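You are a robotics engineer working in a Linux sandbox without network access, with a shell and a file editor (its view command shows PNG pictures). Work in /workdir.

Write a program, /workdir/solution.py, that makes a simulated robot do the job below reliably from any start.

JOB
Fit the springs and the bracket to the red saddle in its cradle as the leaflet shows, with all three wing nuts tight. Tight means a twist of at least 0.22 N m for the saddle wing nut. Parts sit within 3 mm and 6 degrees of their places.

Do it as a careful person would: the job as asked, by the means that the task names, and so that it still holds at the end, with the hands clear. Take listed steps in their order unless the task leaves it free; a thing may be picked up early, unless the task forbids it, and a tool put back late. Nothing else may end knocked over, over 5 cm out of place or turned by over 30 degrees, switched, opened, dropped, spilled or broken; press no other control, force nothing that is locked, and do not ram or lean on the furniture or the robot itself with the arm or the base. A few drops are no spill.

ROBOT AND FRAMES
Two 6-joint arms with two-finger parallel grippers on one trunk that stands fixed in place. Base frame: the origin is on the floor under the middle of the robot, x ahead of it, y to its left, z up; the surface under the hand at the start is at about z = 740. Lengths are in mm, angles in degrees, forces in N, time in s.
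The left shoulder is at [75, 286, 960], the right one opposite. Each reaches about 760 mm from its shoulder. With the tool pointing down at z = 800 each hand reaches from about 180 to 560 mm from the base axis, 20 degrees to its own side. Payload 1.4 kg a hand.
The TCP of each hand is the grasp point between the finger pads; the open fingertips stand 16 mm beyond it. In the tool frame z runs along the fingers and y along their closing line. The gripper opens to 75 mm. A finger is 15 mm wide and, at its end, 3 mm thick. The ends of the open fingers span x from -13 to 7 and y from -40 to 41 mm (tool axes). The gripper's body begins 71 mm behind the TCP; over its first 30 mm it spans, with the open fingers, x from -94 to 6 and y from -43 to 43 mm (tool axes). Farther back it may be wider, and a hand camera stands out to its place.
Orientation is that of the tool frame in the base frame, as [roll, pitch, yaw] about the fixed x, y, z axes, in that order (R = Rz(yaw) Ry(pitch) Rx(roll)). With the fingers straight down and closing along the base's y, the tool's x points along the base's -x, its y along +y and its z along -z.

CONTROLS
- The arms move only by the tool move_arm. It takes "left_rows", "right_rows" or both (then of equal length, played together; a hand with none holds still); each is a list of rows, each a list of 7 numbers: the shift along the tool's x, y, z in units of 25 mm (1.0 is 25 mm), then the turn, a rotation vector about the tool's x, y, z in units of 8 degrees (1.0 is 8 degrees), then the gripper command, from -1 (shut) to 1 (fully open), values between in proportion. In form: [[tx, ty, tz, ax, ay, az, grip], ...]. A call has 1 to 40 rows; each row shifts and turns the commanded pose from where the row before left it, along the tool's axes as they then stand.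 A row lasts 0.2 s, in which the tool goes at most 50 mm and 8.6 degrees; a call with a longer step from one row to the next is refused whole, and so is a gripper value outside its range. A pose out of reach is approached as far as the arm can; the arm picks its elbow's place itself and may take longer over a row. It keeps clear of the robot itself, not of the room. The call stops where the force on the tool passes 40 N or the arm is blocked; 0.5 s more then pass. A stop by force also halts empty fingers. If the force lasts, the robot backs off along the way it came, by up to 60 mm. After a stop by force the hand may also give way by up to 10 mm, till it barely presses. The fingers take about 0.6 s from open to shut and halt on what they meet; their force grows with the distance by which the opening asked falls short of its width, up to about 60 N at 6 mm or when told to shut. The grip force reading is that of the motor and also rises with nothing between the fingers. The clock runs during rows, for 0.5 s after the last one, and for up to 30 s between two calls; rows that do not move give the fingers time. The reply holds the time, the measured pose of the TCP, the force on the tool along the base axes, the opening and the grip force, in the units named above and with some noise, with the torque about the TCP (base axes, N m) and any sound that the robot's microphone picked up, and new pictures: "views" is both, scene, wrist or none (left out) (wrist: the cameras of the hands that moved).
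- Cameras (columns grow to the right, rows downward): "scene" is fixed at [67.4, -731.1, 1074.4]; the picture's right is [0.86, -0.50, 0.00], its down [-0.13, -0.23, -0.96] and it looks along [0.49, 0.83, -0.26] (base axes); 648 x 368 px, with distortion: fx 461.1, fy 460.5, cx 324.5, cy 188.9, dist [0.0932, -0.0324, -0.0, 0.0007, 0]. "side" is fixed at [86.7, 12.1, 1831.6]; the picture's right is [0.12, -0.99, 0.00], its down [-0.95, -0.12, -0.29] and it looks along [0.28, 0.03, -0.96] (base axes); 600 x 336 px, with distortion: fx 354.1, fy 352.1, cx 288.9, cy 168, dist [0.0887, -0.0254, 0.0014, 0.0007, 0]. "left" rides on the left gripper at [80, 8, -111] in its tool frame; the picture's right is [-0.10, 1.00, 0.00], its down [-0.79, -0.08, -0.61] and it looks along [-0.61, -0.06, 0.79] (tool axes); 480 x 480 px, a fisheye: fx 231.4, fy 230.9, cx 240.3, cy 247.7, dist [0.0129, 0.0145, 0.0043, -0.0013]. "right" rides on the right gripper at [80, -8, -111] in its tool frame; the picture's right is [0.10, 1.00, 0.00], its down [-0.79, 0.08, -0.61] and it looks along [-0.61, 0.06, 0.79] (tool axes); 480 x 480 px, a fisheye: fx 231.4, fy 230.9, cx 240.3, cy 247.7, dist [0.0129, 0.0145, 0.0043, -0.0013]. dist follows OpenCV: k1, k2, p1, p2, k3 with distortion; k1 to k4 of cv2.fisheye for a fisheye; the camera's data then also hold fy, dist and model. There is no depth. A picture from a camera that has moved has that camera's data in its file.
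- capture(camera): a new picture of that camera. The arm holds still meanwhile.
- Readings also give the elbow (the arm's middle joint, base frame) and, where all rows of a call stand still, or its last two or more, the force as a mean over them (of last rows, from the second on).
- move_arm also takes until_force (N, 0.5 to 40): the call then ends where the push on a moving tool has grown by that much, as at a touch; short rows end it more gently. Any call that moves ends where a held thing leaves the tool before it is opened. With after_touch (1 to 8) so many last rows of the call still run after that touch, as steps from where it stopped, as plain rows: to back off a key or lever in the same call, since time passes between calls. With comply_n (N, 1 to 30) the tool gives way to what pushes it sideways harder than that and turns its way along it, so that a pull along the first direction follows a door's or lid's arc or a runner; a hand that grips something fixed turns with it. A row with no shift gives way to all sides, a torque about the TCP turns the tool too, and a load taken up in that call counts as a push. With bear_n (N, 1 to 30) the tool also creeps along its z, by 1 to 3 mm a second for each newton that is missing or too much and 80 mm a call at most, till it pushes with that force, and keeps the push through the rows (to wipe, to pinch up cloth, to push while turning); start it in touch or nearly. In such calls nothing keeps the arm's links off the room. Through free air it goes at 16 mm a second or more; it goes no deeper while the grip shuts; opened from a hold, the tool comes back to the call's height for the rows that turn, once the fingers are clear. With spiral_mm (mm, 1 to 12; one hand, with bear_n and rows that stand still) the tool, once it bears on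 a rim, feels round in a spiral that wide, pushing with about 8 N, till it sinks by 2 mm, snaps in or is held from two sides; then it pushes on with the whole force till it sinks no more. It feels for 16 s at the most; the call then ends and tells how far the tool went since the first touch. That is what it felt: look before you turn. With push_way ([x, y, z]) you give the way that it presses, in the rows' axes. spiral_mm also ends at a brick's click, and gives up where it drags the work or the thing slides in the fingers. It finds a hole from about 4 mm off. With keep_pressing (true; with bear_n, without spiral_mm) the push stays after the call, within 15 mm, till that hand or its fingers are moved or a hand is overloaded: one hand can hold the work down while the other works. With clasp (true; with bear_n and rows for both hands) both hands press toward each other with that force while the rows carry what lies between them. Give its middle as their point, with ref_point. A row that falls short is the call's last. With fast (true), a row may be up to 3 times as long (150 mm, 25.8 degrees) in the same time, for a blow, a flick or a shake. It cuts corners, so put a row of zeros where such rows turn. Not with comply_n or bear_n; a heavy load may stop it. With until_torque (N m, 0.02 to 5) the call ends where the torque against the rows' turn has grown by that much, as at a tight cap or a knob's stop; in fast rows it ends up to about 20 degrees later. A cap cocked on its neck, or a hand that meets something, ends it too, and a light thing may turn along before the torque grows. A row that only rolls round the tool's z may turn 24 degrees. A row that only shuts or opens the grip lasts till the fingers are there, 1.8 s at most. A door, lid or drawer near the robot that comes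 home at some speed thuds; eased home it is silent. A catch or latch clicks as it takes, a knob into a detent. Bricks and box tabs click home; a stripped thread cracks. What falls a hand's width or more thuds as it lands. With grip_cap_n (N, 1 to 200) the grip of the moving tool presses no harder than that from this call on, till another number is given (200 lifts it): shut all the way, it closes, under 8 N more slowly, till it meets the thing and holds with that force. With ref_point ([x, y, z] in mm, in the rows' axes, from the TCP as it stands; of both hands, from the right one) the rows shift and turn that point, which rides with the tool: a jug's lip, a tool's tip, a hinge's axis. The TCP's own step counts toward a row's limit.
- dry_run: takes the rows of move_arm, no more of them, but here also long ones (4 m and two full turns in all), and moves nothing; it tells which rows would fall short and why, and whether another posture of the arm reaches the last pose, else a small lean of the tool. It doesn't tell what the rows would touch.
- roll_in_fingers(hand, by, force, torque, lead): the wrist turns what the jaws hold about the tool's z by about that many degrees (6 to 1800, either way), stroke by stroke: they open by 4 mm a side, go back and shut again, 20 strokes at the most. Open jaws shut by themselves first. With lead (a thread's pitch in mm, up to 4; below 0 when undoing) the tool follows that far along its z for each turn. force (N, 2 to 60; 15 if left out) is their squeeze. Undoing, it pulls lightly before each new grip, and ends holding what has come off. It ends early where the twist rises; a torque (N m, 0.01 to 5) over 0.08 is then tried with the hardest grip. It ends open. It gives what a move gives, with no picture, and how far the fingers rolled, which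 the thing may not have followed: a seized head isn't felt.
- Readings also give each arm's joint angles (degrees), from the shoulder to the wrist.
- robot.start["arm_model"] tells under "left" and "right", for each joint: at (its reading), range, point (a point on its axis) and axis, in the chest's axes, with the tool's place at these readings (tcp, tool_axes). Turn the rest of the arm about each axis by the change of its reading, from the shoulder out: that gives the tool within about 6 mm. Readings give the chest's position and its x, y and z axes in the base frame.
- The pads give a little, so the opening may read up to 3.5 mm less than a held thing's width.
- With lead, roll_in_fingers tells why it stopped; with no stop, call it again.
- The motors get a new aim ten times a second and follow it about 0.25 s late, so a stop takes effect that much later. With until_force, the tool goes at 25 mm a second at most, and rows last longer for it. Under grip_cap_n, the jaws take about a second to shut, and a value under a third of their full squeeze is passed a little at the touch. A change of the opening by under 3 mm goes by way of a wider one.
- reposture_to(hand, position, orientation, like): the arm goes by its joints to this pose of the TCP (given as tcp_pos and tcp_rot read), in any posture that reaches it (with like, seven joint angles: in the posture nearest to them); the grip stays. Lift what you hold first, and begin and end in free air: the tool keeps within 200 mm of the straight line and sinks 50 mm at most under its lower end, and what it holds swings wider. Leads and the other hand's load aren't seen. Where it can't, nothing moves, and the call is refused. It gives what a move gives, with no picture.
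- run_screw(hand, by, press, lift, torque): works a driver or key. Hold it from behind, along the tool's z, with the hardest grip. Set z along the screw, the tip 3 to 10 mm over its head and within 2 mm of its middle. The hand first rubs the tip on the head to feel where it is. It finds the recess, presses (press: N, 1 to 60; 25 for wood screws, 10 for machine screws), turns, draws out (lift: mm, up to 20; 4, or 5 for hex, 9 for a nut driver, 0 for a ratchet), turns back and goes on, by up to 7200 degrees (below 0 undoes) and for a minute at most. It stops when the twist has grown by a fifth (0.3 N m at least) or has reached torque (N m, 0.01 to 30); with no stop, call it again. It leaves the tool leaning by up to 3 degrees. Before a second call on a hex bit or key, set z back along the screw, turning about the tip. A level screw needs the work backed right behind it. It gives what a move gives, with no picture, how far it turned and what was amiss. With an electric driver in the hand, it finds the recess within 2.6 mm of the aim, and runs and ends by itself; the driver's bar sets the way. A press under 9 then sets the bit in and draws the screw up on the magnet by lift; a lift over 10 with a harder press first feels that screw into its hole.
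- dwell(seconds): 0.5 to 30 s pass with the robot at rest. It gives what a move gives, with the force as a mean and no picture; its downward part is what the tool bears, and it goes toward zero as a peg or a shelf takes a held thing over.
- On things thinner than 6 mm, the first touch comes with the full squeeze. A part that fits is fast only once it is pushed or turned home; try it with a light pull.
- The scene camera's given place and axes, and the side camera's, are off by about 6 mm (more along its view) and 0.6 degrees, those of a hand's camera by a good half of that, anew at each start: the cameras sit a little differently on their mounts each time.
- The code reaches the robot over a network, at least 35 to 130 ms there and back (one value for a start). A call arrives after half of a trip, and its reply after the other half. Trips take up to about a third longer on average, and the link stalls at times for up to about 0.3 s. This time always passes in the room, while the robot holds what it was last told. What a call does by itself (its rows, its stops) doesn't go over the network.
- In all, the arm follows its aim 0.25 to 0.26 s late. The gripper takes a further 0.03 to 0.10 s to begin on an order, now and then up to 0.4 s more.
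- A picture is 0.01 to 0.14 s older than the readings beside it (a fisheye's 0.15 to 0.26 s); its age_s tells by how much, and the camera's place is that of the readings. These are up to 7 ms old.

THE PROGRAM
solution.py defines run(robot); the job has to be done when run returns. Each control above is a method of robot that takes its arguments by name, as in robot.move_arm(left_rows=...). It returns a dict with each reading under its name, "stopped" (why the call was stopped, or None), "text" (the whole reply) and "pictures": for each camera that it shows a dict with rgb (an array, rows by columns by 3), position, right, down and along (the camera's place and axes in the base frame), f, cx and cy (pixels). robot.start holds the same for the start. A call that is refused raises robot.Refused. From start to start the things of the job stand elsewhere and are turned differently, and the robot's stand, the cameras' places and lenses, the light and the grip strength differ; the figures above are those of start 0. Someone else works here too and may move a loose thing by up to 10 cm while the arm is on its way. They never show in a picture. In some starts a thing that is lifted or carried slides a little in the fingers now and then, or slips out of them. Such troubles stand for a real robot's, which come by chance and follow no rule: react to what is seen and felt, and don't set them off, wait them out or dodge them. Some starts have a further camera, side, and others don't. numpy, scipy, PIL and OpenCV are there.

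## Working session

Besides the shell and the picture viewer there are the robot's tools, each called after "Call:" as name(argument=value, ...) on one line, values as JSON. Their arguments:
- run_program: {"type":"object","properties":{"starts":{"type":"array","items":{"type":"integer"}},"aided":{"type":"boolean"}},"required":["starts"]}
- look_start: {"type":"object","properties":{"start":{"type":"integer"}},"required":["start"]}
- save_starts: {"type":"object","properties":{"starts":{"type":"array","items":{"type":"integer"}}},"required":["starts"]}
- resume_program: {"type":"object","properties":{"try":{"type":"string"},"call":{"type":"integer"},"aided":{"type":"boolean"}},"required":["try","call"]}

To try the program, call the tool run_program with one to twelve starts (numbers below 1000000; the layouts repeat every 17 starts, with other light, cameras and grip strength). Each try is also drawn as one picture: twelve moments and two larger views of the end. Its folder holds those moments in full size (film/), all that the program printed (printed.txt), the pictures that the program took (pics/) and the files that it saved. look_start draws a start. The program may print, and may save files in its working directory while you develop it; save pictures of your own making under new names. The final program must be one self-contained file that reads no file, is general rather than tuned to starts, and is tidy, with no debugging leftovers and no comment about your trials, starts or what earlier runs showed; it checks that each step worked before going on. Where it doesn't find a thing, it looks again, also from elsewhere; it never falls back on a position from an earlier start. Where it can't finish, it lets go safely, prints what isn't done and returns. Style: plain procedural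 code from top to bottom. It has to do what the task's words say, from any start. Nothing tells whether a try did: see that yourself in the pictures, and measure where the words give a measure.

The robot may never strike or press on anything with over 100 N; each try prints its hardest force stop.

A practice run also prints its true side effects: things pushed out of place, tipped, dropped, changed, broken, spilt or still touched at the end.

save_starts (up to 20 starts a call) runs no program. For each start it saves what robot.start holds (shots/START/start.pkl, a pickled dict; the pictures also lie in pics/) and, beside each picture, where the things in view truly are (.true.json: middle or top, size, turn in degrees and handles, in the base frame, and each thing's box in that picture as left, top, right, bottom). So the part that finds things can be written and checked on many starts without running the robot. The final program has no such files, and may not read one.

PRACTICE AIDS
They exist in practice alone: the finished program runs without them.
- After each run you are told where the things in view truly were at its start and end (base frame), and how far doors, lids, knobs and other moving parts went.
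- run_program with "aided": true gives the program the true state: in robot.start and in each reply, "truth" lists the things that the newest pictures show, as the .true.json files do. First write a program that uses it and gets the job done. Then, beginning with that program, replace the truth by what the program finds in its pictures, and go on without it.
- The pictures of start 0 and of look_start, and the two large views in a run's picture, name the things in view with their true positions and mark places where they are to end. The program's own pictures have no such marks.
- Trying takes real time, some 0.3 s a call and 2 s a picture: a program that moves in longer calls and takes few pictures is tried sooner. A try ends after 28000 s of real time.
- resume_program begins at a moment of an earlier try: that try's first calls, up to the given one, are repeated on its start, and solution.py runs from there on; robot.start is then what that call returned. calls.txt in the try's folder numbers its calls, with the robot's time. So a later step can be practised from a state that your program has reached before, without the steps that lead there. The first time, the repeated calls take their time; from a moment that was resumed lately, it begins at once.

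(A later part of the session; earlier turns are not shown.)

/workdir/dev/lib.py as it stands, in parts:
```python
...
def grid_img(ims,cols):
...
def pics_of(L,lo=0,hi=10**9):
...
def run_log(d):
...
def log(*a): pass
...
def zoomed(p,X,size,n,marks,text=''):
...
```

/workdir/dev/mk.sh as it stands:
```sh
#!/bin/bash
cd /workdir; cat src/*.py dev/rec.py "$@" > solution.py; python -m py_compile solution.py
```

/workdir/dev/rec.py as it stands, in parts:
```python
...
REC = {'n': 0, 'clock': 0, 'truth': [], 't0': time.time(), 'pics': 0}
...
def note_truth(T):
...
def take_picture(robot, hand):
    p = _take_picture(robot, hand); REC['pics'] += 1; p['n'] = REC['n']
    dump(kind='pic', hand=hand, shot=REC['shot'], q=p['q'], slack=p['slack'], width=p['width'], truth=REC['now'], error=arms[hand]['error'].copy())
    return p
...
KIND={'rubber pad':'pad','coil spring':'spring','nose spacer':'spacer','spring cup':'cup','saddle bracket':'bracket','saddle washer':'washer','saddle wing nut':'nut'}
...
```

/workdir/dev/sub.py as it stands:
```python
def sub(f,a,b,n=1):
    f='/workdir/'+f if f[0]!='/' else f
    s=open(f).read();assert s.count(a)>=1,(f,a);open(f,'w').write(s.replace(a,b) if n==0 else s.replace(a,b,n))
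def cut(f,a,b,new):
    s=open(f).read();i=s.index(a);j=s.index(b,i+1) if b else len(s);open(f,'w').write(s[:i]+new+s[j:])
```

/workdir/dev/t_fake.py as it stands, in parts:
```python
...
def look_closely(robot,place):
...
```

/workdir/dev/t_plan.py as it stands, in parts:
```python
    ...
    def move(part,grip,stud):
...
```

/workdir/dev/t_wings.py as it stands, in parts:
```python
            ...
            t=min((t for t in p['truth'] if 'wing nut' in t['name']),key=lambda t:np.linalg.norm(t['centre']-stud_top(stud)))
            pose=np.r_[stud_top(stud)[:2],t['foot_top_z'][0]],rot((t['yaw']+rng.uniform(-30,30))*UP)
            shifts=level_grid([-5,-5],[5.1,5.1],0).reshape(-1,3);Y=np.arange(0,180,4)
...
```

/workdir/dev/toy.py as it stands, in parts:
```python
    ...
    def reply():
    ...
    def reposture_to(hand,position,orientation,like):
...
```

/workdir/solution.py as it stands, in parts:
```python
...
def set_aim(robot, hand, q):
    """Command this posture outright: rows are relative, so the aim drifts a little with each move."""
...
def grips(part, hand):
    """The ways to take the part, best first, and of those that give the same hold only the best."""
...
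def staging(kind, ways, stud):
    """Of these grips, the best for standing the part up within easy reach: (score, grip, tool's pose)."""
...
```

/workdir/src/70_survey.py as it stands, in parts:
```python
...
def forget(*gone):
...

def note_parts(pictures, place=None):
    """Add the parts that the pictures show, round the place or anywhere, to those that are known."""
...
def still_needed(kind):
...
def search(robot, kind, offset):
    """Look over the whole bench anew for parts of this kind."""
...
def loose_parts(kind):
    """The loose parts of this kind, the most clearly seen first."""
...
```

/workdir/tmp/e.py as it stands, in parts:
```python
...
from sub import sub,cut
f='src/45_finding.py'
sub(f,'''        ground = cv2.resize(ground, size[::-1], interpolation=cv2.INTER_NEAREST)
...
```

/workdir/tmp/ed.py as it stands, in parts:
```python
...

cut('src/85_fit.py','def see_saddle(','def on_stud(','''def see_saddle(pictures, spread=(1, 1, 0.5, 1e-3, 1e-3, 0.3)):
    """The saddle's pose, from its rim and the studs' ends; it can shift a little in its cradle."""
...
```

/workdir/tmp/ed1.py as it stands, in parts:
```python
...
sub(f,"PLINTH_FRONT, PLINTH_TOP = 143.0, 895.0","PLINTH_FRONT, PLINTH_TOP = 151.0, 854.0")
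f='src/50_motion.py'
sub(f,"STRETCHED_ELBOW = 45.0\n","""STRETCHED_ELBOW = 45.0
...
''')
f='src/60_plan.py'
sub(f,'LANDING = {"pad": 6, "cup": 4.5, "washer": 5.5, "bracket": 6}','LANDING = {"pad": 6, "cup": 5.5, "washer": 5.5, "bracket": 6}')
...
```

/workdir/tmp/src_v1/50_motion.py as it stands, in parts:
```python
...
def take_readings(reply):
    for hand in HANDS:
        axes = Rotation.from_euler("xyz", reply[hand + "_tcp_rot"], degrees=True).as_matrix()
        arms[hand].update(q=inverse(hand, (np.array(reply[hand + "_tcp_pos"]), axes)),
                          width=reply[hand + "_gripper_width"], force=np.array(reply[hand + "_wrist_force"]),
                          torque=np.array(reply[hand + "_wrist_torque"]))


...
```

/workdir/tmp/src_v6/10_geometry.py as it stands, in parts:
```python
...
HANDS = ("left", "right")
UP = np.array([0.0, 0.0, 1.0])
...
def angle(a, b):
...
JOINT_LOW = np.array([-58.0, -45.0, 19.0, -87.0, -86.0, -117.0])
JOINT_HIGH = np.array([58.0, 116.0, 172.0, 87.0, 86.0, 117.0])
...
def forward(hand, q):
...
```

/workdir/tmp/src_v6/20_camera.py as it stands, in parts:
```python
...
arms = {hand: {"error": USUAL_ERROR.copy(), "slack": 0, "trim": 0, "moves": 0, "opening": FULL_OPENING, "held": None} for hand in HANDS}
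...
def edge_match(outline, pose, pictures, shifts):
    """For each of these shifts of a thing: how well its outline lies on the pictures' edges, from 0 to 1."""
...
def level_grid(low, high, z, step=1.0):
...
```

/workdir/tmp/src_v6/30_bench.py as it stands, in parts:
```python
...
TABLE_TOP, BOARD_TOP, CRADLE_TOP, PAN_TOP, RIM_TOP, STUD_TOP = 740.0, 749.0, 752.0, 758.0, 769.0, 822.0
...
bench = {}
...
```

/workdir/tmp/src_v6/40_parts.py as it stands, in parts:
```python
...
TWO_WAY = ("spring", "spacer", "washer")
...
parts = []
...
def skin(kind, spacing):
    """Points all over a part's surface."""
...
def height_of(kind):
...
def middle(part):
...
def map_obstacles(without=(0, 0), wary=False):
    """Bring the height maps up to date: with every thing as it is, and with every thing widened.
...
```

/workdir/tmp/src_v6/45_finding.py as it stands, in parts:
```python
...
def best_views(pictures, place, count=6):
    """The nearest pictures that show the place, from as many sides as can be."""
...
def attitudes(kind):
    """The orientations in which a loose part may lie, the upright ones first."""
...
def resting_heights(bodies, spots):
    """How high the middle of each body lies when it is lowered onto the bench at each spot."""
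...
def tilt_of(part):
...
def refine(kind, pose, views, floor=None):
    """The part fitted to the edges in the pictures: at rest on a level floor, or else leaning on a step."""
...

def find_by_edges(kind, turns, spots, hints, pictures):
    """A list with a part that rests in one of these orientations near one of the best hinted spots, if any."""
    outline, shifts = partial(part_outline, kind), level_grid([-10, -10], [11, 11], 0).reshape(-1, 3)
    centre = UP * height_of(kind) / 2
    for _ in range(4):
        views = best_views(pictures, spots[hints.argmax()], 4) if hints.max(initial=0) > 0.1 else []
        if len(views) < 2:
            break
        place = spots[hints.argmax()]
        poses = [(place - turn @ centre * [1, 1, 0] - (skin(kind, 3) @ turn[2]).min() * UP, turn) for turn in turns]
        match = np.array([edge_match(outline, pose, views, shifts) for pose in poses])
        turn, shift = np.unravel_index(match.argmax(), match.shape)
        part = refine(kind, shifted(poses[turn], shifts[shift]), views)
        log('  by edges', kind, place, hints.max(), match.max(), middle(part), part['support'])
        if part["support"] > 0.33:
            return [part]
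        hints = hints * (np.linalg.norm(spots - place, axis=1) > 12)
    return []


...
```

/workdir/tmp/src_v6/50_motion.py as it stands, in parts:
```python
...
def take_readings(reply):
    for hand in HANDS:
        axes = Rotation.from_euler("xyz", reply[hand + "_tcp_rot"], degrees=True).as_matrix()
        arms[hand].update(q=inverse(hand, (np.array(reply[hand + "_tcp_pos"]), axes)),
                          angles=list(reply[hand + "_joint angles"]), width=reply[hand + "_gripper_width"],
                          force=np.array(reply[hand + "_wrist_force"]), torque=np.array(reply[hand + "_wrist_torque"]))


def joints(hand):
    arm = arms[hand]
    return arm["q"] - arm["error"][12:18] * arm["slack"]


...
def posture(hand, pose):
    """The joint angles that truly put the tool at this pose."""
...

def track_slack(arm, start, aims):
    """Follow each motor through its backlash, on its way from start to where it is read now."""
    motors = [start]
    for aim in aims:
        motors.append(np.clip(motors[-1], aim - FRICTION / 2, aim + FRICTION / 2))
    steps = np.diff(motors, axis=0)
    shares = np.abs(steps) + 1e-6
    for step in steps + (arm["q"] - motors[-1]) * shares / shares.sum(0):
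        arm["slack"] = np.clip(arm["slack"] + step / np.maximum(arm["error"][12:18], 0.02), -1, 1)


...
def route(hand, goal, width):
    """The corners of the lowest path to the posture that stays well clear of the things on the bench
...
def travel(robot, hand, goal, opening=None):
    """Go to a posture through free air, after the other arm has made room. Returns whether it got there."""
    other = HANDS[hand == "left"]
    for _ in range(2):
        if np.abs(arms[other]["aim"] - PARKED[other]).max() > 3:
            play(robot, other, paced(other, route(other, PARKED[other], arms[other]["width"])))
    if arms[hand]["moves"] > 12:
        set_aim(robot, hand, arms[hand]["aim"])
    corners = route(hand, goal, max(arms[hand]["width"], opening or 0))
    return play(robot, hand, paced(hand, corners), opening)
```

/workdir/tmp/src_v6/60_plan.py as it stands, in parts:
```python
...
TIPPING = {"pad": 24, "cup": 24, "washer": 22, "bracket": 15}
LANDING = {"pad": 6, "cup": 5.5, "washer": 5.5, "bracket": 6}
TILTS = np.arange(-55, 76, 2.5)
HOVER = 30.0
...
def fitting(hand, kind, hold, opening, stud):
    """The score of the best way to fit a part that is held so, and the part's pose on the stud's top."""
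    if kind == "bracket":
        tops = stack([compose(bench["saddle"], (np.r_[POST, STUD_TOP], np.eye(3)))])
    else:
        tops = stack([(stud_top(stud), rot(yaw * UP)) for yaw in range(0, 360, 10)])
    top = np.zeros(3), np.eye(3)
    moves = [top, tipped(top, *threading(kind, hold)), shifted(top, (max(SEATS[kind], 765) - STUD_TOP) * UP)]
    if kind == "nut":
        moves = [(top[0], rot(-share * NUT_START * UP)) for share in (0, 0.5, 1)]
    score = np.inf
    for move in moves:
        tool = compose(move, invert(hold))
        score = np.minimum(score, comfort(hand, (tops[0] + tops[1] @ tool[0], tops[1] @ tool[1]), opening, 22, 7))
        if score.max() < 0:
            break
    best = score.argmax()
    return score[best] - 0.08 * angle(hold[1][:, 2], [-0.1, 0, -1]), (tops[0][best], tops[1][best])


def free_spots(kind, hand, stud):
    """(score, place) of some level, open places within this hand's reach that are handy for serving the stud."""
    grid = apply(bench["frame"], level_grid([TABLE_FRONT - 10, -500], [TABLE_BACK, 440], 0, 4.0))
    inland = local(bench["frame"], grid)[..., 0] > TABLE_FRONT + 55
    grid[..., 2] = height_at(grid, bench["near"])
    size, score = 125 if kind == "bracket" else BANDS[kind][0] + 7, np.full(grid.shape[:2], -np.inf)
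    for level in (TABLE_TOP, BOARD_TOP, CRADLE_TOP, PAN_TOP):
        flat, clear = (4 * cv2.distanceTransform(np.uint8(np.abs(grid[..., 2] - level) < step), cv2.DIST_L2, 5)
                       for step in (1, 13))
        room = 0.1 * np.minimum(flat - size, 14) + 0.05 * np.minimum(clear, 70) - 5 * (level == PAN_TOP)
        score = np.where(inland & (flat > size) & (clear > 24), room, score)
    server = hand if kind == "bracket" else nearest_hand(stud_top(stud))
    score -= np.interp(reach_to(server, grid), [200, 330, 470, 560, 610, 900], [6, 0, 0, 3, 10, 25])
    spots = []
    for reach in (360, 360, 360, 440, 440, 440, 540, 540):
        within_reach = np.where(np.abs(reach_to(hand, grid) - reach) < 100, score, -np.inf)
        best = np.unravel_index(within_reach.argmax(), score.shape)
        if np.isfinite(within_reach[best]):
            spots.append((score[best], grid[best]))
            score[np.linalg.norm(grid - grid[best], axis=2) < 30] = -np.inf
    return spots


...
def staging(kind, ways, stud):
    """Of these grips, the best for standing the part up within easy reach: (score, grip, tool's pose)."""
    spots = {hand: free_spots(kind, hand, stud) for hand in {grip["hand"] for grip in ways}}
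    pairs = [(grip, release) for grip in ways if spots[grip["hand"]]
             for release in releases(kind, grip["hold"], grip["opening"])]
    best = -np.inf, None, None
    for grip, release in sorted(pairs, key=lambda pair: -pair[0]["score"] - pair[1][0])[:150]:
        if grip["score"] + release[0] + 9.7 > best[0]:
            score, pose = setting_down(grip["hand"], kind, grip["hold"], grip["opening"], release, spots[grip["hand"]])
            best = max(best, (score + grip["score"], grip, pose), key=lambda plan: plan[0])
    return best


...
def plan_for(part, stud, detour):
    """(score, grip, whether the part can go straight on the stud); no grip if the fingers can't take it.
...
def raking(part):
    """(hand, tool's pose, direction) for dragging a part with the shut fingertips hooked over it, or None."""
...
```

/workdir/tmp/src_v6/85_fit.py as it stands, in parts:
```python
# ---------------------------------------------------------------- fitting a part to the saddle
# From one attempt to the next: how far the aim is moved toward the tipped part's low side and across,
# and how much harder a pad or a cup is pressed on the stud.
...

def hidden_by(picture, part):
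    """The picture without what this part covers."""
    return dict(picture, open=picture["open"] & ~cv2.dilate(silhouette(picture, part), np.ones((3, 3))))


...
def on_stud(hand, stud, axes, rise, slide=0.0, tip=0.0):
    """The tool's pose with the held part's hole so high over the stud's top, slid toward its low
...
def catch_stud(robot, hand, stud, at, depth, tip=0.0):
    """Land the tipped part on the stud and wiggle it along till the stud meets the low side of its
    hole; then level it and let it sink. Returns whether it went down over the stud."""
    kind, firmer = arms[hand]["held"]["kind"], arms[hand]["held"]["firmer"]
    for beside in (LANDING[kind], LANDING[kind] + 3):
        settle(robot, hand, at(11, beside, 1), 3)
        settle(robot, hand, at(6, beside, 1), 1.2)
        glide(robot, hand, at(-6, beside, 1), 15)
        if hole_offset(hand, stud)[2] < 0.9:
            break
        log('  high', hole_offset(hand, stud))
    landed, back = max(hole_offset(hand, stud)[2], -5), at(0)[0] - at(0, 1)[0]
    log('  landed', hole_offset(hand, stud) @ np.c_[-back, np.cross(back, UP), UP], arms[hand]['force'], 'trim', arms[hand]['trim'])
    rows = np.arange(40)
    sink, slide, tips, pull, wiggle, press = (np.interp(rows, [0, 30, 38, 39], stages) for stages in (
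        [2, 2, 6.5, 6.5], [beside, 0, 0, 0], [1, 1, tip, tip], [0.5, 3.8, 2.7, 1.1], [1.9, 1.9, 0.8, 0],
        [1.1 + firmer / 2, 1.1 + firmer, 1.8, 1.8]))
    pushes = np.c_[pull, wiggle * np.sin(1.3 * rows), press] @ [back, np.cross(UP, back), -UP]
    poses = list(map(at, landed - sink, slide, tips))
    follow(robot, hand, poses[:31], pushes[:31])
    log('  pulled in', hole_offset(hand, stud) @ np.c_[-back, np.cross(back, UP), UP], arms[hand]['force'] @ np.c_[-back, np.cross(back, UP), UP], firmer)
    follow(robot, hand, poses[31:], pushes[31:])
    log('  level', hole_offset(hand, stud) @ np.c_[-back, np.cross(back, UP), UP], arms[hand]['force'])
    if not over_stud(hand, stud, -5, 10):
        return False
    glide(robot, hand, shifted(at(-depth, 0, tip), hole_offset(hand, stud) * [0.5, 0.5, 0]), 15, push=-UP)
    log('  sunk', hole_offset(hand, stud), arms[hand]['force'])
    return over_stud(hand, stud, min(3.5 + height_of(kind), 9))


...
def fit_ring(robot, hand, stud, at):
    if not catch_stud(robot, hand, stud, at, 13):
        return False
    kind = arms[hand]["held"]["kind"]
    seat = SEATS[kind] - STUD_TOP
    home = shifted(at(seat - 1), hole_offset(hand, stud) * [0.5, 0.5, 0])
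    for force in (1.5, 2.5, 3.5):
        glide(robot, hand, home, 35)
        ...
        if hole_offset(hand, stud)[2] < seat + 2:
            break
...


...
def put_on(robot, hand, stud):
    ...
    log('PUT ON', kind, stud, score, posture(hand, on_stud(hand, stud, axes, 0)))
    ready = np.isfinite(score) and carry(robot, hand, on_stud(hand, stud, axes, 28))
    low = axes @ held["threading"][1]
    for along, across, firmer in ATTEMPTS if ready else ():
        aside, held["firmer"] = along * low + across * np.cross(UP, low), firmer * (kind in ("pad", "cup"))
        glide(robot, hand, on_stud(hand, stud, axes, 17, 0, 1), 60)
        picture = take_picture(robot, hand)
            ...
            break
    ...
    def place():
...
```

```bash
cd /workdir; export OMP_NUM_THREADS=1 OPENBLAS_NUM_THREADS=1; cat > tmp/dbg.py <<'E'
import sys,re;sys.path.insert(0,'dev')
from lib import *
import lib
d='019_start281';L=run_log(d);n=444;place=np.r_[556.3,219.7,BOARD_TOP+8]
st=[e for e in L if e['kind']=='state' and e['n']<=n][-1]
parts[:]=[dict(p) for p in st['parts'] if 'stud' in p or p['kind']!='cup'];bench.update(st['bench']);bench['saddle']=bench['rest']
P=pics_of(L,n+1,n+14)[:4]
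old=lib.identify
def idf(place,kinds,pictures):
    r=old(place,kinds,pictures);print(place.round(),len(best_views(pictures,place)),r and (r['kind'],middle(r).round(),tilt_of(r),r['support'],r['area'],r['floor']));return r
lib.identify=idf
note_parts(P,place)
X=np.array([584,134,757.]);ims=[]
for p in P:
    ims.append(zoomed(p,X,200,300,[]))
for p in P:
    e=p['evidence'];q=dict(p,rgb=np.uint8(np.clip(np.dstack([e[...,1],e[...,3],e[...,3]])+110,0,255)));ims.append(zoomed(q,X,200,300,[]))
cv2.imwrite('tmp/a.png',grid_img(ims,4))
r=idf(X,['cup'],P)
if r:
    r['checked']=True;parts.append(r);t=time.time();s,g,direct=plan_for(r,1,8.5);print(s,g and (g['hand'],g['score'],posture(g['hand'],g['tool'])),time.time()-t);print(raking(r))
E
rm -f tmp/a.png; python tmp/dbg.py; sed -n 52,80p src/40_parts.py; sed -n 130,150p src/40_parts.py; grep -n "def edge_match" -A22 src/20_camera.py
```

```text
[584. 134. 757.] 2 None

@cache
def skin(kind, spacing):
    """Points all over a part's surface."""
    points = []
    for hole, below, above, z0, z1 in TUBES[kind]:
        corners = [(hole, z0), (below, z0), (above, z1), (hole, z1)]
        for r, z in np.vstack([corners, polyline(corners + corners[:1], spacing)[0]]):
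            points.append(r * circle(int(6.3 * r / spacing) + 4) + z * UP)
    if kind in ("nut", "bracket"):
        polygon = WING if kind == "nut" else PLATE
        flat = level_grid(polygon.min(0), polygon.max(0), 0, spacing).reshape(-1, 3)[:, :2]
        flat = np.vstack([flat[within(polygon, *flat.T)], polygon, polyline([*polygon, polygon[0]], spacing)[0]])
        if kind == "nut":
            points += [np.insert(flat * [side, 1], 1, y * WING_THICKNESS / 2, axis=1)
                       for side in (-1, 1) for y in np.linspace(-1, 1, int(WING_THICKNESS / spacing) + 2)]
            points.append(below * circle(24) + z1 * UP)
        else:
            points += [np.insert(flat, 2, z, axis=1) for z in (0, PLATE_THICKNESS)]
    return np.vstack(points)


def height_of(kind):
    return WING[:, 1].max() if kind == "nut" else TUBES[kind][-1][4]


def hole_of(kind):
    """The hole that goes on its stud first."""
    return np.r_[STUDS[NOSE] - POST, 0] if kind == "bracket" else np.zeros(3)

def map_obstacles(without=(0, 0), wary=False):
    """Bring the height maps up to date: with every thing as it is, and with every thing widened.
    What stands at the place without is left out; wary allows for parts that are not known."""
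    heights = bench["heights"].copy()
    spared = local(bench["frame"], [*without[:2], 0])[:2]
    for stud in STUDS[np.linalg.norm(STUDS - spared, axis=1) > 8]:
        cv2.circle(heights, np.int32(stud - MAP_LOW + 0.5)[::-1].tolist(), 4, STUD_TOP, -1)
    for part in parts:
        if np.linalg.norm(local(bench["frame"], part["pose"][0])[:2] - spared) > 8:
            points = local(bench["frame"], apply(part["pose"], skin(part["kind"], 0.8)))
            cells = np.int32(np.clip(points[:, :2], MAP_LOW, MAP_HIGH - 1) - MAP_LOW + 0.5)
            np.maximum.at(heights, tuple(cells.T), np.float32(points[:, 2]))
    bench["blocks"] = cv2.dilate(heights, np.ones((19, 19)))
    if wary:
        y = np.arange(MAP_LOW[1], MAP_HIGH[1])
        heights = np.maximum(heights, np.float32(TABLE_TOP + np.where((y < -430) | (y > 170), 75, 53)))
    bench["near"] = cv2.dilate(heights, np.ones((5, 5)))
    bench["wide"] = cv2.dilate(heights, cv2.getStructuringElement(cv2.MORPH_ELLIPSE, (23, 23)))


160:def edge_match(outline, pose, pictures, shifts):
161-    """For each of these shifts of a thing: how well its outline lies on the pictures' edges, from 0 to 1."""
162-    found, total = np.zeros(len(shifts)), 0
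163-    for picture, _, pixels, slope, _, gauge in pictured_edges(outline, pose, pictures):
164-        moved = pixels + shifts @ slope
165-        visible = sample(cv2.erode(picture["open"], np.ones((3, 3))), moved, cv2.INTER_NEAREST)
166-        found, total = found + (np.sqrt(np.clip(gauge(moved) / 0.3, 0, 1)) * visible).sum(0), total + visible.sum(0)
167-    return found / np.maximum(total, 20)
168-
169-
170-def fit_pose(outline, pose, pictures, spread, reaches, prior=None, axes=(np.eye(3), np.eye(3))):
171-    """Move a thing till its outline lies on the pictures' edges.
172-
173-    outline(eye) gives the outline in the thing's frame. spread tells how far the thing may shift
174-    and turn from the prior pose, along and about the given axes. Returns the pose and the share of the
175-    visible outline that lies on an edge."""
176-    prior = prior or pose
177-    hold = block_diag(*axes).T / np.array(spread, float)[:, None]
178-    support = 0.0
179-    for reach in reaches:
180-        rows, misses = [hold], [hold @ np.r_[prior[0] - pose[0], rotvec(prior[1] @ pose[1].T)]]
181-        found = total = 0
182-        for picture, points, pixels, slope, normal, gauge in pictured_edges(outline, pose, pictures):
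```

View /workdir/tmp/a.png

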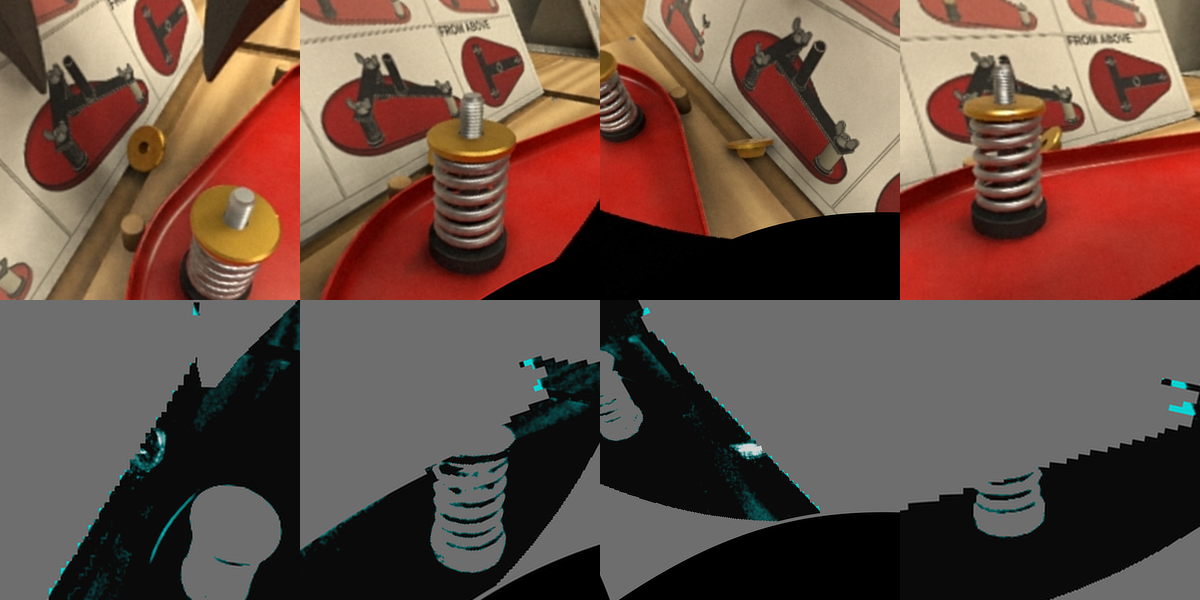

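```bash
cd /workdir; export OMP_NUM_THREADS=1 OPENBLAS_NUM_THREADS=1; python - <<'E'
import sys;sys.path.insert(0,'dev')
from sub import sub,cut
f='src/85_fit.py'
cut(f,'# From one attempt to the next','def hidden_by','''# From one attempt to the next: how far the aim is moved toward the tipped part's low side, and across.
ATTEMPTS = [(0, 0), (0, 0), (-2, 0), (-0.5, 2.5), (-0.5, -2.5), (2.5, 0), (-3, 0)]


''')
sub(f,'''    kind, firmer = arms[hand]["held"]["kind"], arms[hand]["held"]["firmer"]
''','''    kind = arms[hand]["held"]["kind"]
    firmer = 1.2 * (kind in ("pad", "cup"))
''')
sub(f,'stud)[2] < 0.9:','stud)[2] < 1.2:')
sub(f,'''    for along, across, firmer in ATTEMPTS if ready else ():
        aside, held["firmer"] = along * low + across * np.cross(UP, low), firmer * (kind in ("pad", "cup"))
''','''    for along, across in ATTEMPTS if ready else ():
        aside = along * low + across * np.cross(UP, low)
''')
sub(f,'on_stud(hand, stud, axes, 28)','on_stud(hand, stud, axes, HOVER - 2)')
f='src/60_plan.py'
sub(f,'LANDING = {"pad": 6, "cup": 5.5, "washer": 5.5, "bracket": 6}','LANDING = {"pad": 4.3, "cup": 5.5, "washer": 5.5, "bracket": 6}')
sub(f,'opening, 22, 7))','opening, HOVER, 7))')
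f='src/50_motion.py'
sub(f,'''                          angles=list(reply[hand + "_joint angles"]), width=reply[hand + "_gripper_width"],
                          force=np.array(reply[hand + "_wrist_force"]), torque=np.array(reply[hand + "_wrist_torque"]))
''','''                          width=reply[hand + "_gripper_width"], force=np.array(reply[hand + "_wrist_force"]),
                          torque=np.array(reply[hand + "_wrist_torque"]))
''')
cut(f,'''    arm = arms[hand]
    position, axes = forward(hand, np.clip''','def track_slack','''    arm, goal, side = arms[hand], np.clip(q, JOINT_LOW, JOINT_HIGH), 1 if hand == "right" else -1
    position, axes = forward(hand, goal)
    readings = np.insert(goal * [side, 1, 1, 1, side, side] + [0, 0, 0, 0, 90, 0], 2, 0)
    arm.update(aim=q, moves=0)
    with suppress(robot.Refused):
        take_readings(robot.reposture_to(hand=hand, position=position.tolist(), like=readings.tolist(),
                                         orientation=Rotation.from_matrix(axes).as_euler("xyz", degrees=True).tolist()))
        arm["aim"] = goal


''')
sub(f,'corners = route(hand, goal, max','corners = route(hand, np.clip(goal, JOINT_LOW, JOINT_HIGH), max')
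E
grep -n '"angles"' src/* dev/t_fake.py; sed -n 83,158p src/20_camera.py; sed -n 182,200p src/20_camera.py; sed -n 1,18p src/40_parts.py; sed -n 84,129p src/40_parts.py
```

```text
        hull = cv2.convexHull(np.int32(16 * project(picture, np.array(corners), mount)))
        cv2.fillConvexPoly(mask, hull, 0, shift=4)
    return cv2.erode(mask, np.ones((3, 3)), borderValue=0)


def locate_picture(picture):
    hand = picture["hand"]
    error = arms[hand]["error"]
    picture["tool"] = true_tool(hand, picture["q"], picture["slack"], error)
    picture["camera"] = compose(picture["tool"], true_mount(hand, error))
    picture["open"] = open_view(picture)


def make_picture(hand, shot, q, slack, width):
    picture = {"hand": hand, "q": q, "slack": slack, "width": width, "rgb": shot["rgb"],
               "smooth": cv2.GaussianBlur(np.uint16(shot["rgb"]) * 128, (0, 0), 0.6),
               "middle": np.array([shot["cx"], shot["cy"]]), "focus": np.array([shot["f"], shot["fy"]]),
               "lens": np.r_[np.asarray(shot["dist"])[::-1], 1.0]}
    locate_picture(picture)
    return picture


# ---------------------------------------------------------------- fitting outlines to pictures
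# An outline is a list of (points, tangents, outward directions, channel). The channel tells that
# the thing is "dark", "grey" or "red" against its surroundings; with "colour" any change counts as an edge.
# The picture is averaged along each tangent, so that long ones blur a spring's coils away.

def polyline(corners, spacing):
    """Evenly spread points along a line through the corners, and their tangents."""
    corners = np.array(corners, float)
    points, tangents = [], []
    for a, b in zip(corners, corners[1:]):
        n = max(1, int(round(np.linalg.norm(b - a) / spacing)))
        points.append(a + (np.arange(n)[:, None] + 0.5) / n * (b - a))
        tangents.append(np.tile(unit(b - a), (n, 1)))
    return np.vstack(points), np.vstack(tangents)


def pictured_edges(outline, pose, pictures):
    """For each piece of the outline in each picture: the picture, the points, their pixels, how these
    move with the points, the outward normals there, and a gauge of the edges' strength."""
    for picture in pictures:
        for points, tangents, outward, channel in outline(local(pose, picture["camera"][0])):
            if len(points):
                points = apply(pose, points)
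                pixels = project(picture, points[:, None] + np.vstack([np.zeros(3), 0.05 * np.eye(3)]))
                slope = (pixels[:, 1:] - pixels[:, :1]) / 0.05
                along, out = (np.einsum("ni,nij->nj", way @ pose[1].T, slope) for way in (tangents, outward))
                normal = unit(along[:, ::-1] * [1, -1])
                normal *= np.where((out * normal).sum(1, keepdims=True) < 0, -1, 1)
                yield picture, points, pixels[:, :1], slope, normal, partial(edge_strength, picture, along, normal, channel)


def edge_strength(picture, along, normal, channel, pixels):
    inner, outer = (sum(colours(picture, pixels + (side * normal + way * along)[:, None], cv2.INTER_CUBIC)
                        for way in (-1, 0, 1)) / 3 for side in (-0.5, 0.5))
    if channel == "red":
        return (inner - outer) @ [1.5, -2.5, 0.8]
    if channel == "grey":
        return np.log((outer + 0.1) / (inner + 0.1)) @ [1, 0, -1]
    if channel == "dark":
        return np.log((outer @ [0.5, 0.5, 0] + 0.3) / (inner @ [0.5, 0.5, 0] + 0.3))
    return np.linalg.norm(inner - outer, axis=2) / (inner.mean((1, 2))[:, None] + 0.3)


def find_edges(picture, pixels, normal, gauge, reach):
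    """For each pixel: how far off its edge lies along the normal, and how strong it is."""
    offsets = np.arange(-reach - 1, reach + 1.01, 0.5)
    line = pixels + offsets[:, None] * normal[:, None]
    drop, visible = gauge(line[:, 1:-1]), sample(picture["open"], line, cv2.INTER_NEAREST)
    before, peak, after = drop[:, :-2], drop[:, 1:-1], drop[:, 2:]
    merit = np.where((peak >= before) & (peak > after), np.maximum(peak, 0), 0) * visible[:, :-4] * visible[:, 4:]
    best = (np.arange(len(pixels)), (np.sqrt(merit) * np.exp(-0.5 * (offsets[2:-2] / reach) ** 2)).argmax(1))
    fine = 0.25 * (before[best] - after[best]) / np.minimum(before[best] - 2 * peak[best] + after[best], -1e-6)
    return offsets[2:-2][best[1]] + np.clip(fine, -0.25, 0.25), np.where(visible[:, len(offsets) // 2] > 0, merit[best], np.nan)

        for picture, points, pixels, slope, normal, gauge in pictured_edges(outline, pose, pictures):
            miss, strength = find_edges(picture, pixels, normal, gauge, reach)
            slope = np.einsum("nij,nj->ni", slope, normal)
            trust = np.clip(np.nan_to_num(strength) / 0.12 - 0.15, 0, 1)
            weight = trust / np.sqrt(1 + (miss / (0.3 * reach)) ** 2) / (0.4 * reach)
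            rows.append(weight[:, None] * np.c_[slope, np.radians(np.cross(points - pose[0], slope))])
            misses.append(weight * miss)
            found += (np.sqrt(trust) * np.exp(-miss ** 2)).sum()
            total += np.isfinite(strength).sum()
        step = np.linalg.lstsq(np.vstack(rows), np.concatenate(misses), rcond=None)[0]
        pose = pose[0] + step[:3], rot(step[3:]) @ pose[1]
        support = found / max(total, 20)
    return pose, support


def spot(outline, pose, centre, picture, reach, give, held=False):
    """Find a thing in one picture, within reach of where it is expected: (pose, support).

    give tells how far it may have turned about its own axes. One picture doesn't tell the distance, so
# ---------------------------------------------------------------- the parts' shapes
# A part's frame lies in the middle of its underside, as fitted. Its round body is a list of tubes:
# (inner radius, outer radius below, outer radius above, z from, z to).

TUBES = {"pad": [(4.4, 16, 16, 0, 7), (4.4, 9.5, 9.5, 7, 10.5), (4.4, 9.5, 7.3, 10.5, 13)],
         "spring": [(10.5, 14, 14, 0, 40)],
         "spacer": [(10.3, 13, 13, 0, 43)],
         "cup": [(4.4, 7.3, 9.5, 0, 2.5), (4.4, 9.5, 9.5, 2.5, 7), (4.4, 15.5, 15.5, 7, 10)],
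         "bracket": [(9, 11.2, 11.2, 4, 74)],
         "washer": [(4.5, 11, 11, 0, 2)],
         "nut": [(3.9, 8.5, 7.15, 0, 11)],
         "stud": [(0, 4, 4, PAN_TOP - STUD_TOP, -1), (0, 4, 3, -1, 0)]}
WING = np.array([(7.5, 3.3), (15, 6.5), (19.5, 10), (20.5, 21), (18.5, 23), (14, 23), (11.5, 20.5), (7, 11)])
WING_THICKNESS, PLATE_THICKNESS, COIL_PITCH = 3.8, 4.0, 6.1
POST = np.array([0.0, -8.5])
PLATE = np.array([(15, -130), (15, 55), (74, 55), (74, 85), (-74, 85), (-74, 55), (-15, 55), (-15, -130)], float)

TWO_WAY = ("spring", "spacer", "washer")
    return apply(part["pose"], UP * height_of(part["kind"]) / 2)


def part_outline(kind, eye):
    """The edges of a part that show from eye: its contour, and the rims of a smooth, bright one."""
    edges = []
    for hole, below, above, z0, z1 in TUBES[kind]:
        for r, z, face in ((below, z0, -1), (above, z1, 1)):
            ring = circle(int(2 * r) + 8)
            sight = unit(eye - r * ring - z * UP)
            end_shows = face * sight[:, 2] > 0
            side_shows = (sight * (ring + UP * (below - above) / (z1 - z0))).sum(1) > 0
            rim = end_shows & (kind not in ("pad", "spring", "bracket", "stud"))
            keep = rim | ((end_shows != side_shows) & (z1 - z0 > 3 or kind in ("pad", "stud")))
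            edges.append(np.c_[r * ring + z * UP, np.cross(UP, ring), ring + 0.3 * face * UP, rim][keep])
            ring = circle(int(2 * hole) + 8)
            if rim.all() and face * sight[0, 2] > 0.3:
                edges.append(np.c_[hole * ring + z * UP, np.cross(UP, ring), 0.3 * face * UP - ring, ring[:, 2] + 1])
        for side in (-1, 1) if z1 - z0 > 3 and np.hypot(*eye[:2]) > 0.25 * abs(eye[2]) else ():
            out = rot(UP * side * np.degrees(np.arccos(min(1, below / np.hypot(*eye[:2]))))) @ unit(eye * [1, 1, 0])
            points, tangents = polyline([below * out + z0 * UP, above * out + z1 * UP], 2.5)
            edges.append(np.c_[points, tangents, 0 * points + out, 0 * points[:, 0]])
    if kind == "nut":
        for side in (-1, 1):
            points, tangents = polyline(np.insert(WING * [side, 1], 1, 0, axis=1), 2.5)
            out = side * np.cross([0, 1, 0], tangents)
            face = -np.sign(((eye - points) * out).sum(1) * eye[1])[:, None] * np.array([0, 1, 0])
            edges.append(np.c_[points + face * WING_THICKNESS / 2, tangents, out + face, 0 * points[:, 0]])
    if kind == "bracket":
        lines = [polyline(np.insert([*PLATE, PLATE[0]], 2, 0, axis=1), 5)]
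        lines += [(5 * circle(12) + [*(hole - POST), 0], np.cross(circle(12), UP)) for hole in STUDS]
        for points, tangents in lines:
            out = np.cross(tangents, UP)
            face = -np.sign(((eye - points) * out).sum(1))[:, None] * UP
            edges.append(np.c_[points + (face + UP) * PLATE_THICKNESS / 2, tangents, out + face, 0 * points[:, 0]])
    points, tangents, outward, rim = np.split(np.vstack(edges), [3, 6, 9], axis=1)
    steps = np.r_[0.3, 0.7, np.arange(1.2, 110 if kind == "bracket" else 45, 1.2)]
    sight = unit(eye - points)[:, None] * steps[:, None]
    beside = (points + 0.5 * unit(outward))[:, None]
    keep = ~solid(kind, beside + sight).any(1) & ((rim[:, 0] > 0) | ~solid(kind, beside - sight).any(1))
    keep &= ~solid(kind, points + 0.2 * outward * [-1, -1, 1]) | (rim[:, 0] == 0)
    if kind == "spring":
        points, tangents = points - outward * [1, 1, 5.3], tangents * COIL_PITCH / 3
    channels = {"pad": ["dark"], "spring": ["grey", "colour"]}.get(kind, ["colour"])
    return [(points[keep], tangents[keep], outward[keep], channel) for channel in channels]
```

```bash
cd /workdir; export OMP_NUM_THREADS=1 OPENBLAS_NUM_THREADS=1; python - <<'E'
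import sys;sys.path.insert(0,'dev')
from sub import sub,cut
sub('src/45_finding.py','def find_by_edges(','''def trace(kind, turns, place, views):
    """The part whose outline best fits the edges near a spot that it rests on, in one of these orientations."""
    outline, centre = partial(part_outline, kind), UP * height_of(kind) / 2
    bodies = (skin(kind, 5) - centre) @ np.swapaxes(turns, 1, 2)
    flat, guesses = level_grid(place[:2] - 12, place[:2] + 13, 0, 1.5).reshape(-1, 3), []
    for turn, body, heights in zip(turns, bodies, resting_heights(bodies, flat).T):
        spots = flat + np.maximum(heights, (place[2] > RIM_TOP) * place[2] - body[:, 2].min())[:, None] * UP - turn @ centre
        match = edge_match(outline, (spots.mean(0), turn), views, spots - spots.mean(0))
        guesses.append((match.max(), (spots[match.argmax()], turn)))
    guesses.sort(key=lambda guess: -guess[0])
    return max((refine(kind, pose, views) for _, pose in guesses[:6]), key=lambda part: part["support"])


def find_by_edges(''')
E
cat > tmp/dbg.py <<'E'
import sys,re;sys.path.insert(0,'dev')
from lib import *
import lib
d='019_start281';L=run_log(d);n=444
st=[e for e in L if e['kind']=='state' and e['n']<=n][-1]
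parts[:]=[dict(p) for p in st['parts'] if 'stud' in p or p['kind']!='cup'];bench.update(st['bench']);bench['saddle']=bench['rest']
for P in (pics_of(L,n+1,n+14)[:4],pics_of(L,n+1,495)):
  for X in ([588,138,740.],[584,60,740.],[500,134,758.]):
    X=np.array(X);V=best_views(P,X,4);t=time.time();r=trace('cup',attitudes('cup'),X,V);print([v['n'] for v in V],middle(r),tilt_of(r),r['support'],time.time()-t)
    if X[0]==588: R=r
r=R;r['checked']=True;parts.append(r);t=time.time();s,g,direct=plan_for(r,1,8.5);print(s,g and (g['hand'],g['score'],posture(g['hand'],g['tool'])),time.time()-t);print(raking(r));print(r['pose'][1][:,2])
E
python tmp/dbg.py
```

```text
[450, 452, 446, 448] [585.48 132.77 756.13] 45.82976049374976 0.4452731505777697 3.6475250720977783
[446, 452, 448] [583.46  49.71 755.82] 42.710750355528674 0.4799704861259731 2.735685348510742
[452, 446, 448] [516.46 120.   764.41] 24.785863932875394 0.3334387349291374 2.425447463989258
[450, 452, 446, 488] [585.16 133.7  756.87] 45.547778639239425 0.5935893060098337 3.825373888015747
[446, 495, 492, 488] [585.76  48.13 756.79] 132.01232110011284 0.42451930662069726 3.5149900913238525
[452, 446, 483, 488] [513.91 120.16 766.12] 27.136297334393735 0.2374338302683607 3.3319997787475586
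-inf None 0.6141188144683838
('left', (array([587.83, 121.59, 765.8 ]), array([[-0.18,  0.98,  0.12],
       [ 0.82,  0.22, -0.52],
       [-0.54,  0.  , -0.84]])), array([-0.22,  0.98, -0.  ]))
[0.35 0.62 0.7 ]
```

```bash
cd /workdir; export OMP_NUM_THREADS=1 OPENBLAS_NUM_THREADS=1; python - <<'E'
import sys;sys.path.insert(0,'dev')
from sub import sub,cut
sub('src/60_plan.py','''    spots = {hand: free_spots(kind, hand, stud) for hand in {grip["hand"] for grip in ways}}
''','''    spots = {hand: free_spots(kind, hand, stud, ways[0]["tool"][0]) for hand in {grip["hand"] for grip in ways}}
''')
sub('src/60_plan.py','''def free_spots(kind, hand, stud):
    """(score, place) of some level, open places within this hand's reach that are handy for serving the stud."""''','''def free_spots(kind, hand, stud, origin):
    """(score, place) of some level, open places within this hand's reach, on the way from the origin to the stud."""''')
sub('src/60_plan.py','''    spots = []
    for reach in (360''','''    score -= np.maximum(np.linalg.norm(grid - origin, axis=2) - 300, 0) / 100
    spots = []
    for reach in (360''')
E
cat > dev/drop.py <<'E'

# dev: practise the recovery by letting parts go on the way
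import os, random
for _i in range(99):
    try: os.close(os.open(f'/workdir/tmp/slot{_i}', os.O_CREAT | os.O_EXCL)); break
    except FileExistsError: pass
LATE = _i % 2 == 0
DROP = {'left': 0, 'armed': False, 'kind': None, 'inject': False}
LIMIT, STEP_LIMIT = 3300, 10000
_carry, _fit_part, _lose, _note_parts, _recorded = carry, fit_part, lose, note_parts, recorded
def carry(robot, hand, tool):
    DROP['armed'] = DROP['left'] > 0 and hand
    return _carry(robot, hand, tool)
def recorded(robot):
    R = _recorded(robot); move = R.move_arm
    def move_arm(**k):
        hand = DROP['armed']
        if REC['n'] - DROP.get('mark', 0) > 260 and not any(arms[h]['held'] for h in HANDS) and DROP['kind']: DROP['mark'] = REC['n']; raise InterruptedError
        if not hand or hand + '_rows' not in k: return move(**k)
        rows = k[hand + '_rows']; at = random.randrange(min(3, len(rows) - 1), len(rows)); DROP.update(armed=False, left=DROP['left'] - 1, inject=False, mark=REC['n'])
        wide = 2 * min(arms[hand]['width'] + 14, 75) / 75 - 1
        move(**{hand + '_rows': rows[:at] + [r[:6] + [wide] for r in (rows[at:] + [[0.0] * 7] * 3)[:3]]})
        r = dict(move(**{hand + '_rows': [[0.0] * 6 + [-1.0]] * 2})); r['stopped'] = 'dropped'; log('DROPPED', arms[hand]['held']['kind'], at, 'of', len(rows))
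        return r
    R.move_arm = move_arm
    return R
def unknown():
    return [t for t in REC['truth'] if KIND.get(t['name']) == DROP['kind'] and not any(p['kind'] == DROP['kind'] and np.linalg.norm(t['centre'] - middle(p)) < (30 if p['kind'] == 'bracket' else 12) for p in parts)]
def note_parts(pictures, place=None):
    _note_parts(pictures, place)
    for t in unknown() if place is not None and DROP['inject'] and DROP['kind'] != 'bracket' else ():
        X = np.r_[t['centre'][:2], t['foot_top_z'][0]]
        if np.linalg.norm((X - place)[:2]) < 70 and len(pictures) > 1:
            k = DROP['kind']; turns = attitudes(k); tilt = min(t['tilt'], 180 - t['tilt']) if k in TWO_WAY else t['tilt']
            turns = turns[np.abs(angle(turns[:, :, 2], UP) - tilt) < 14]; c = UP * height_of(k) / 2
            shifts = level_grid([-5, -5], [6, 6], 0).reshape(-1, 3)
            m = [edge_match(partial(part_outline, k), (t['centre'] - u @ c, u), pictures, shifts) for u in turns]; i, j = np.unravel_index(np.argmax(m), np.shape(m))
            part = refine(k, (t['centre'] - turns[i] @ c + shifts[j], turns[i]), pictures); part['checked'] = True
            forget(*[p for p in parts if 'stud' not in p and np.linalg.norm(middle(p) - middle(part)) < 14]); parts.append(part); map_obstacles()
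            log('INJECT', k, middle(part), tilt_of(part), part['support'], t['centre'], t['tilt'])
def lose(robot, hand):
    REC['truth'] = []
    _lose(robot, hand)
    log('LIES', [(t['centre'], t['tilt']) for t in REC['truth'] if KIND.get(t['name']) == DROP['kind']])
    if unknown() or len(loose_parts(DROP['kind'])) < still_needed(DROP['kind']) - DROP.get('gone', 0):
        log('MISSING 1', [(t['centre'], t['tilt']) for t in unknown()])
        REC['truth'] = []
        search(robot, DROP['kind'], 0); DROP['inject'] = True
        for t in unknown():
            log('MISSING 2', t['centre'], t['tilt'])
            if t['centre'][2] > 700: look_closely(robot, np.array(t['centre']))
def fit_part(robot, kind, stud):
    late = kind in ('washer', 'nut')
    if late and not LATE: return False
    if kind != DROP['kind']: DROP['gone'] = 0
    DROP.update(kind=kind, left=(2 if late else 0) if LATE else 1 + (stud == 0), mark=REC['n'])
    try: done = _fit_part(robot, kind, stud)
    except InterruptedError: done = False
    if not done: log('GAVE UP', kind, stud); DROP['gone'] += 1
    return done or late
def tighten(robot, nut): return True
E
rm -f tmp/slot*; dev/mk.sh dev/drop.py; sed -n 1,60p dev/t_fake.py
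```

```text
import sys;sys.path.insert(0,'/workdir/dev')
exec(open('/workdir/dev/lib.py').read())
for f in ['rec.py','fake.py']: exec(compile(open('/workdir/dev/'+f).read(),f,'exec'))
os.chdir('/workdir/tmp');[os.path.exists(f) and os.remove(f) for f in ('log.txt','log.pkl')]
D=sys.argv[1] if len(sys.argv)>1 else '007_start42'
PICS=good_pics(D);dump=lambda **k:0
survey=lambda robot:list(PICS)
_sp,_se,_ss=spot_part,seated,see_saddle
def spot_part(kind,pose,*a): _sp(kind,pose,*a);return pose
def seated(*a): _se(*a);return 1.5
def see_saddle(*a): _ss(*a);return bench['rest']
_take=take;W={'w':0}
def take(robot,part,grip): W['w']=grip['width']-1;return _take(robot,part,grip)
_look=look_closely
def look_closely(robot,place):
    if 'looked' not in W: _look(robot,place);W['looked']=1
    if 'last' in W: p=W.pop('last');parts.append(dict(p,checked=True));map_obstacles()
def look_again(robot,part): forget(part);W['last']=part;look_closely(robot,middle(part))
_let=let_go
def let_go(robot,hand,*a):
    h=arms[hand]['held']
    if h: W['last']=dict(kind=h['kind'],pose=(np.r_[held_pose(hand)[0][:2],height_at(held_pose(hand)[0])],np.eye(3)),support=.7,rough=0)
    _let(robot,hand,*a)
leaning=lambda *a:np.zeros(6)
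FRICTION=FRICTION*0.01
_rk=rake
def rake(robot,part,hand,tool,way): W['last']=dict(part,pose=shifted(part['pose'],50*way));_rk(robot,part,hand,tool,way)
_fn=fit_nut
def fit_nut(*a): _fn(*a);return True
_tg=tighten
def tighten(robot,nut): _tg(robot,nut);pull_tight(robot,'left',nut['pose'][0],3);return True
run(fake_robot())
```

```bash
cd /workdir; export OMP_NUM_THREADS=1 OPENBLAS_NUM_THREADS=1; python - <<'E'
import sys;sys.path.insert(0,'dev')
from sub import sub,cut
sub('dev/rec.py',"p['n'] = REC['n']","p['n'] = REC['n']; p['truth'] = REC['now']")
sub('dev/drop.py','''    _note_parts(pictures, place)
''','''    _note_parts(pictures, place); REC['truth'] = []
    for p in pictures: note_truth(p['truth'])
''')
E
cat > tmp/dbg.py <<'E'
import sys,re;sys.path.insert(0,'dev')
from lib import *
import lib
d='019_start281';L=run_log(d);n=420
st=[e for e in L if e['kind']=='state' and e['n']<=n][-1]
parts[:]=st['parts'];bench.update(st['bench']);bench['saddle']=bench['rest']
r=loose_parts('cup')[0];map_obstacles(r['pose'][0]);ways=sorted((g for h in HANDS for g in grips(r,h)),key=lambda g:-g['score']);s=staging('cup',ways,1);print(s[0],s[2][0]);print(staging('cup',[],1))
class R:
    Refused=KeyError
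    def reposture_to(s,**k): print(k['like']);raise KeyError
set_aim(R(),'left',np.array([-15.8,2.7,114.1,49.7,11.5,94.5]));set_aim(R(),'right',np.array([42.6,57.3,40.1,69,-12.5,-52]))
E
python tmp/dbg.py; rm -f tmp/slot*; dev/mk.sh dev/drop.py; python -m pyflakes solution.py 2>&1 | grep -v redefinition | head
```

```text
13.611668014774454 [338.77 -95.96 767.36]
(-inf, None, None)
[15.8, 2.7, 0.0, 114.1, 49.7, 78.5, -94.5]
[42.6, 57.3, 0.0, 40.1, 69.0, 77.5, -52.0]
python3.13: No module named pyflakes
```

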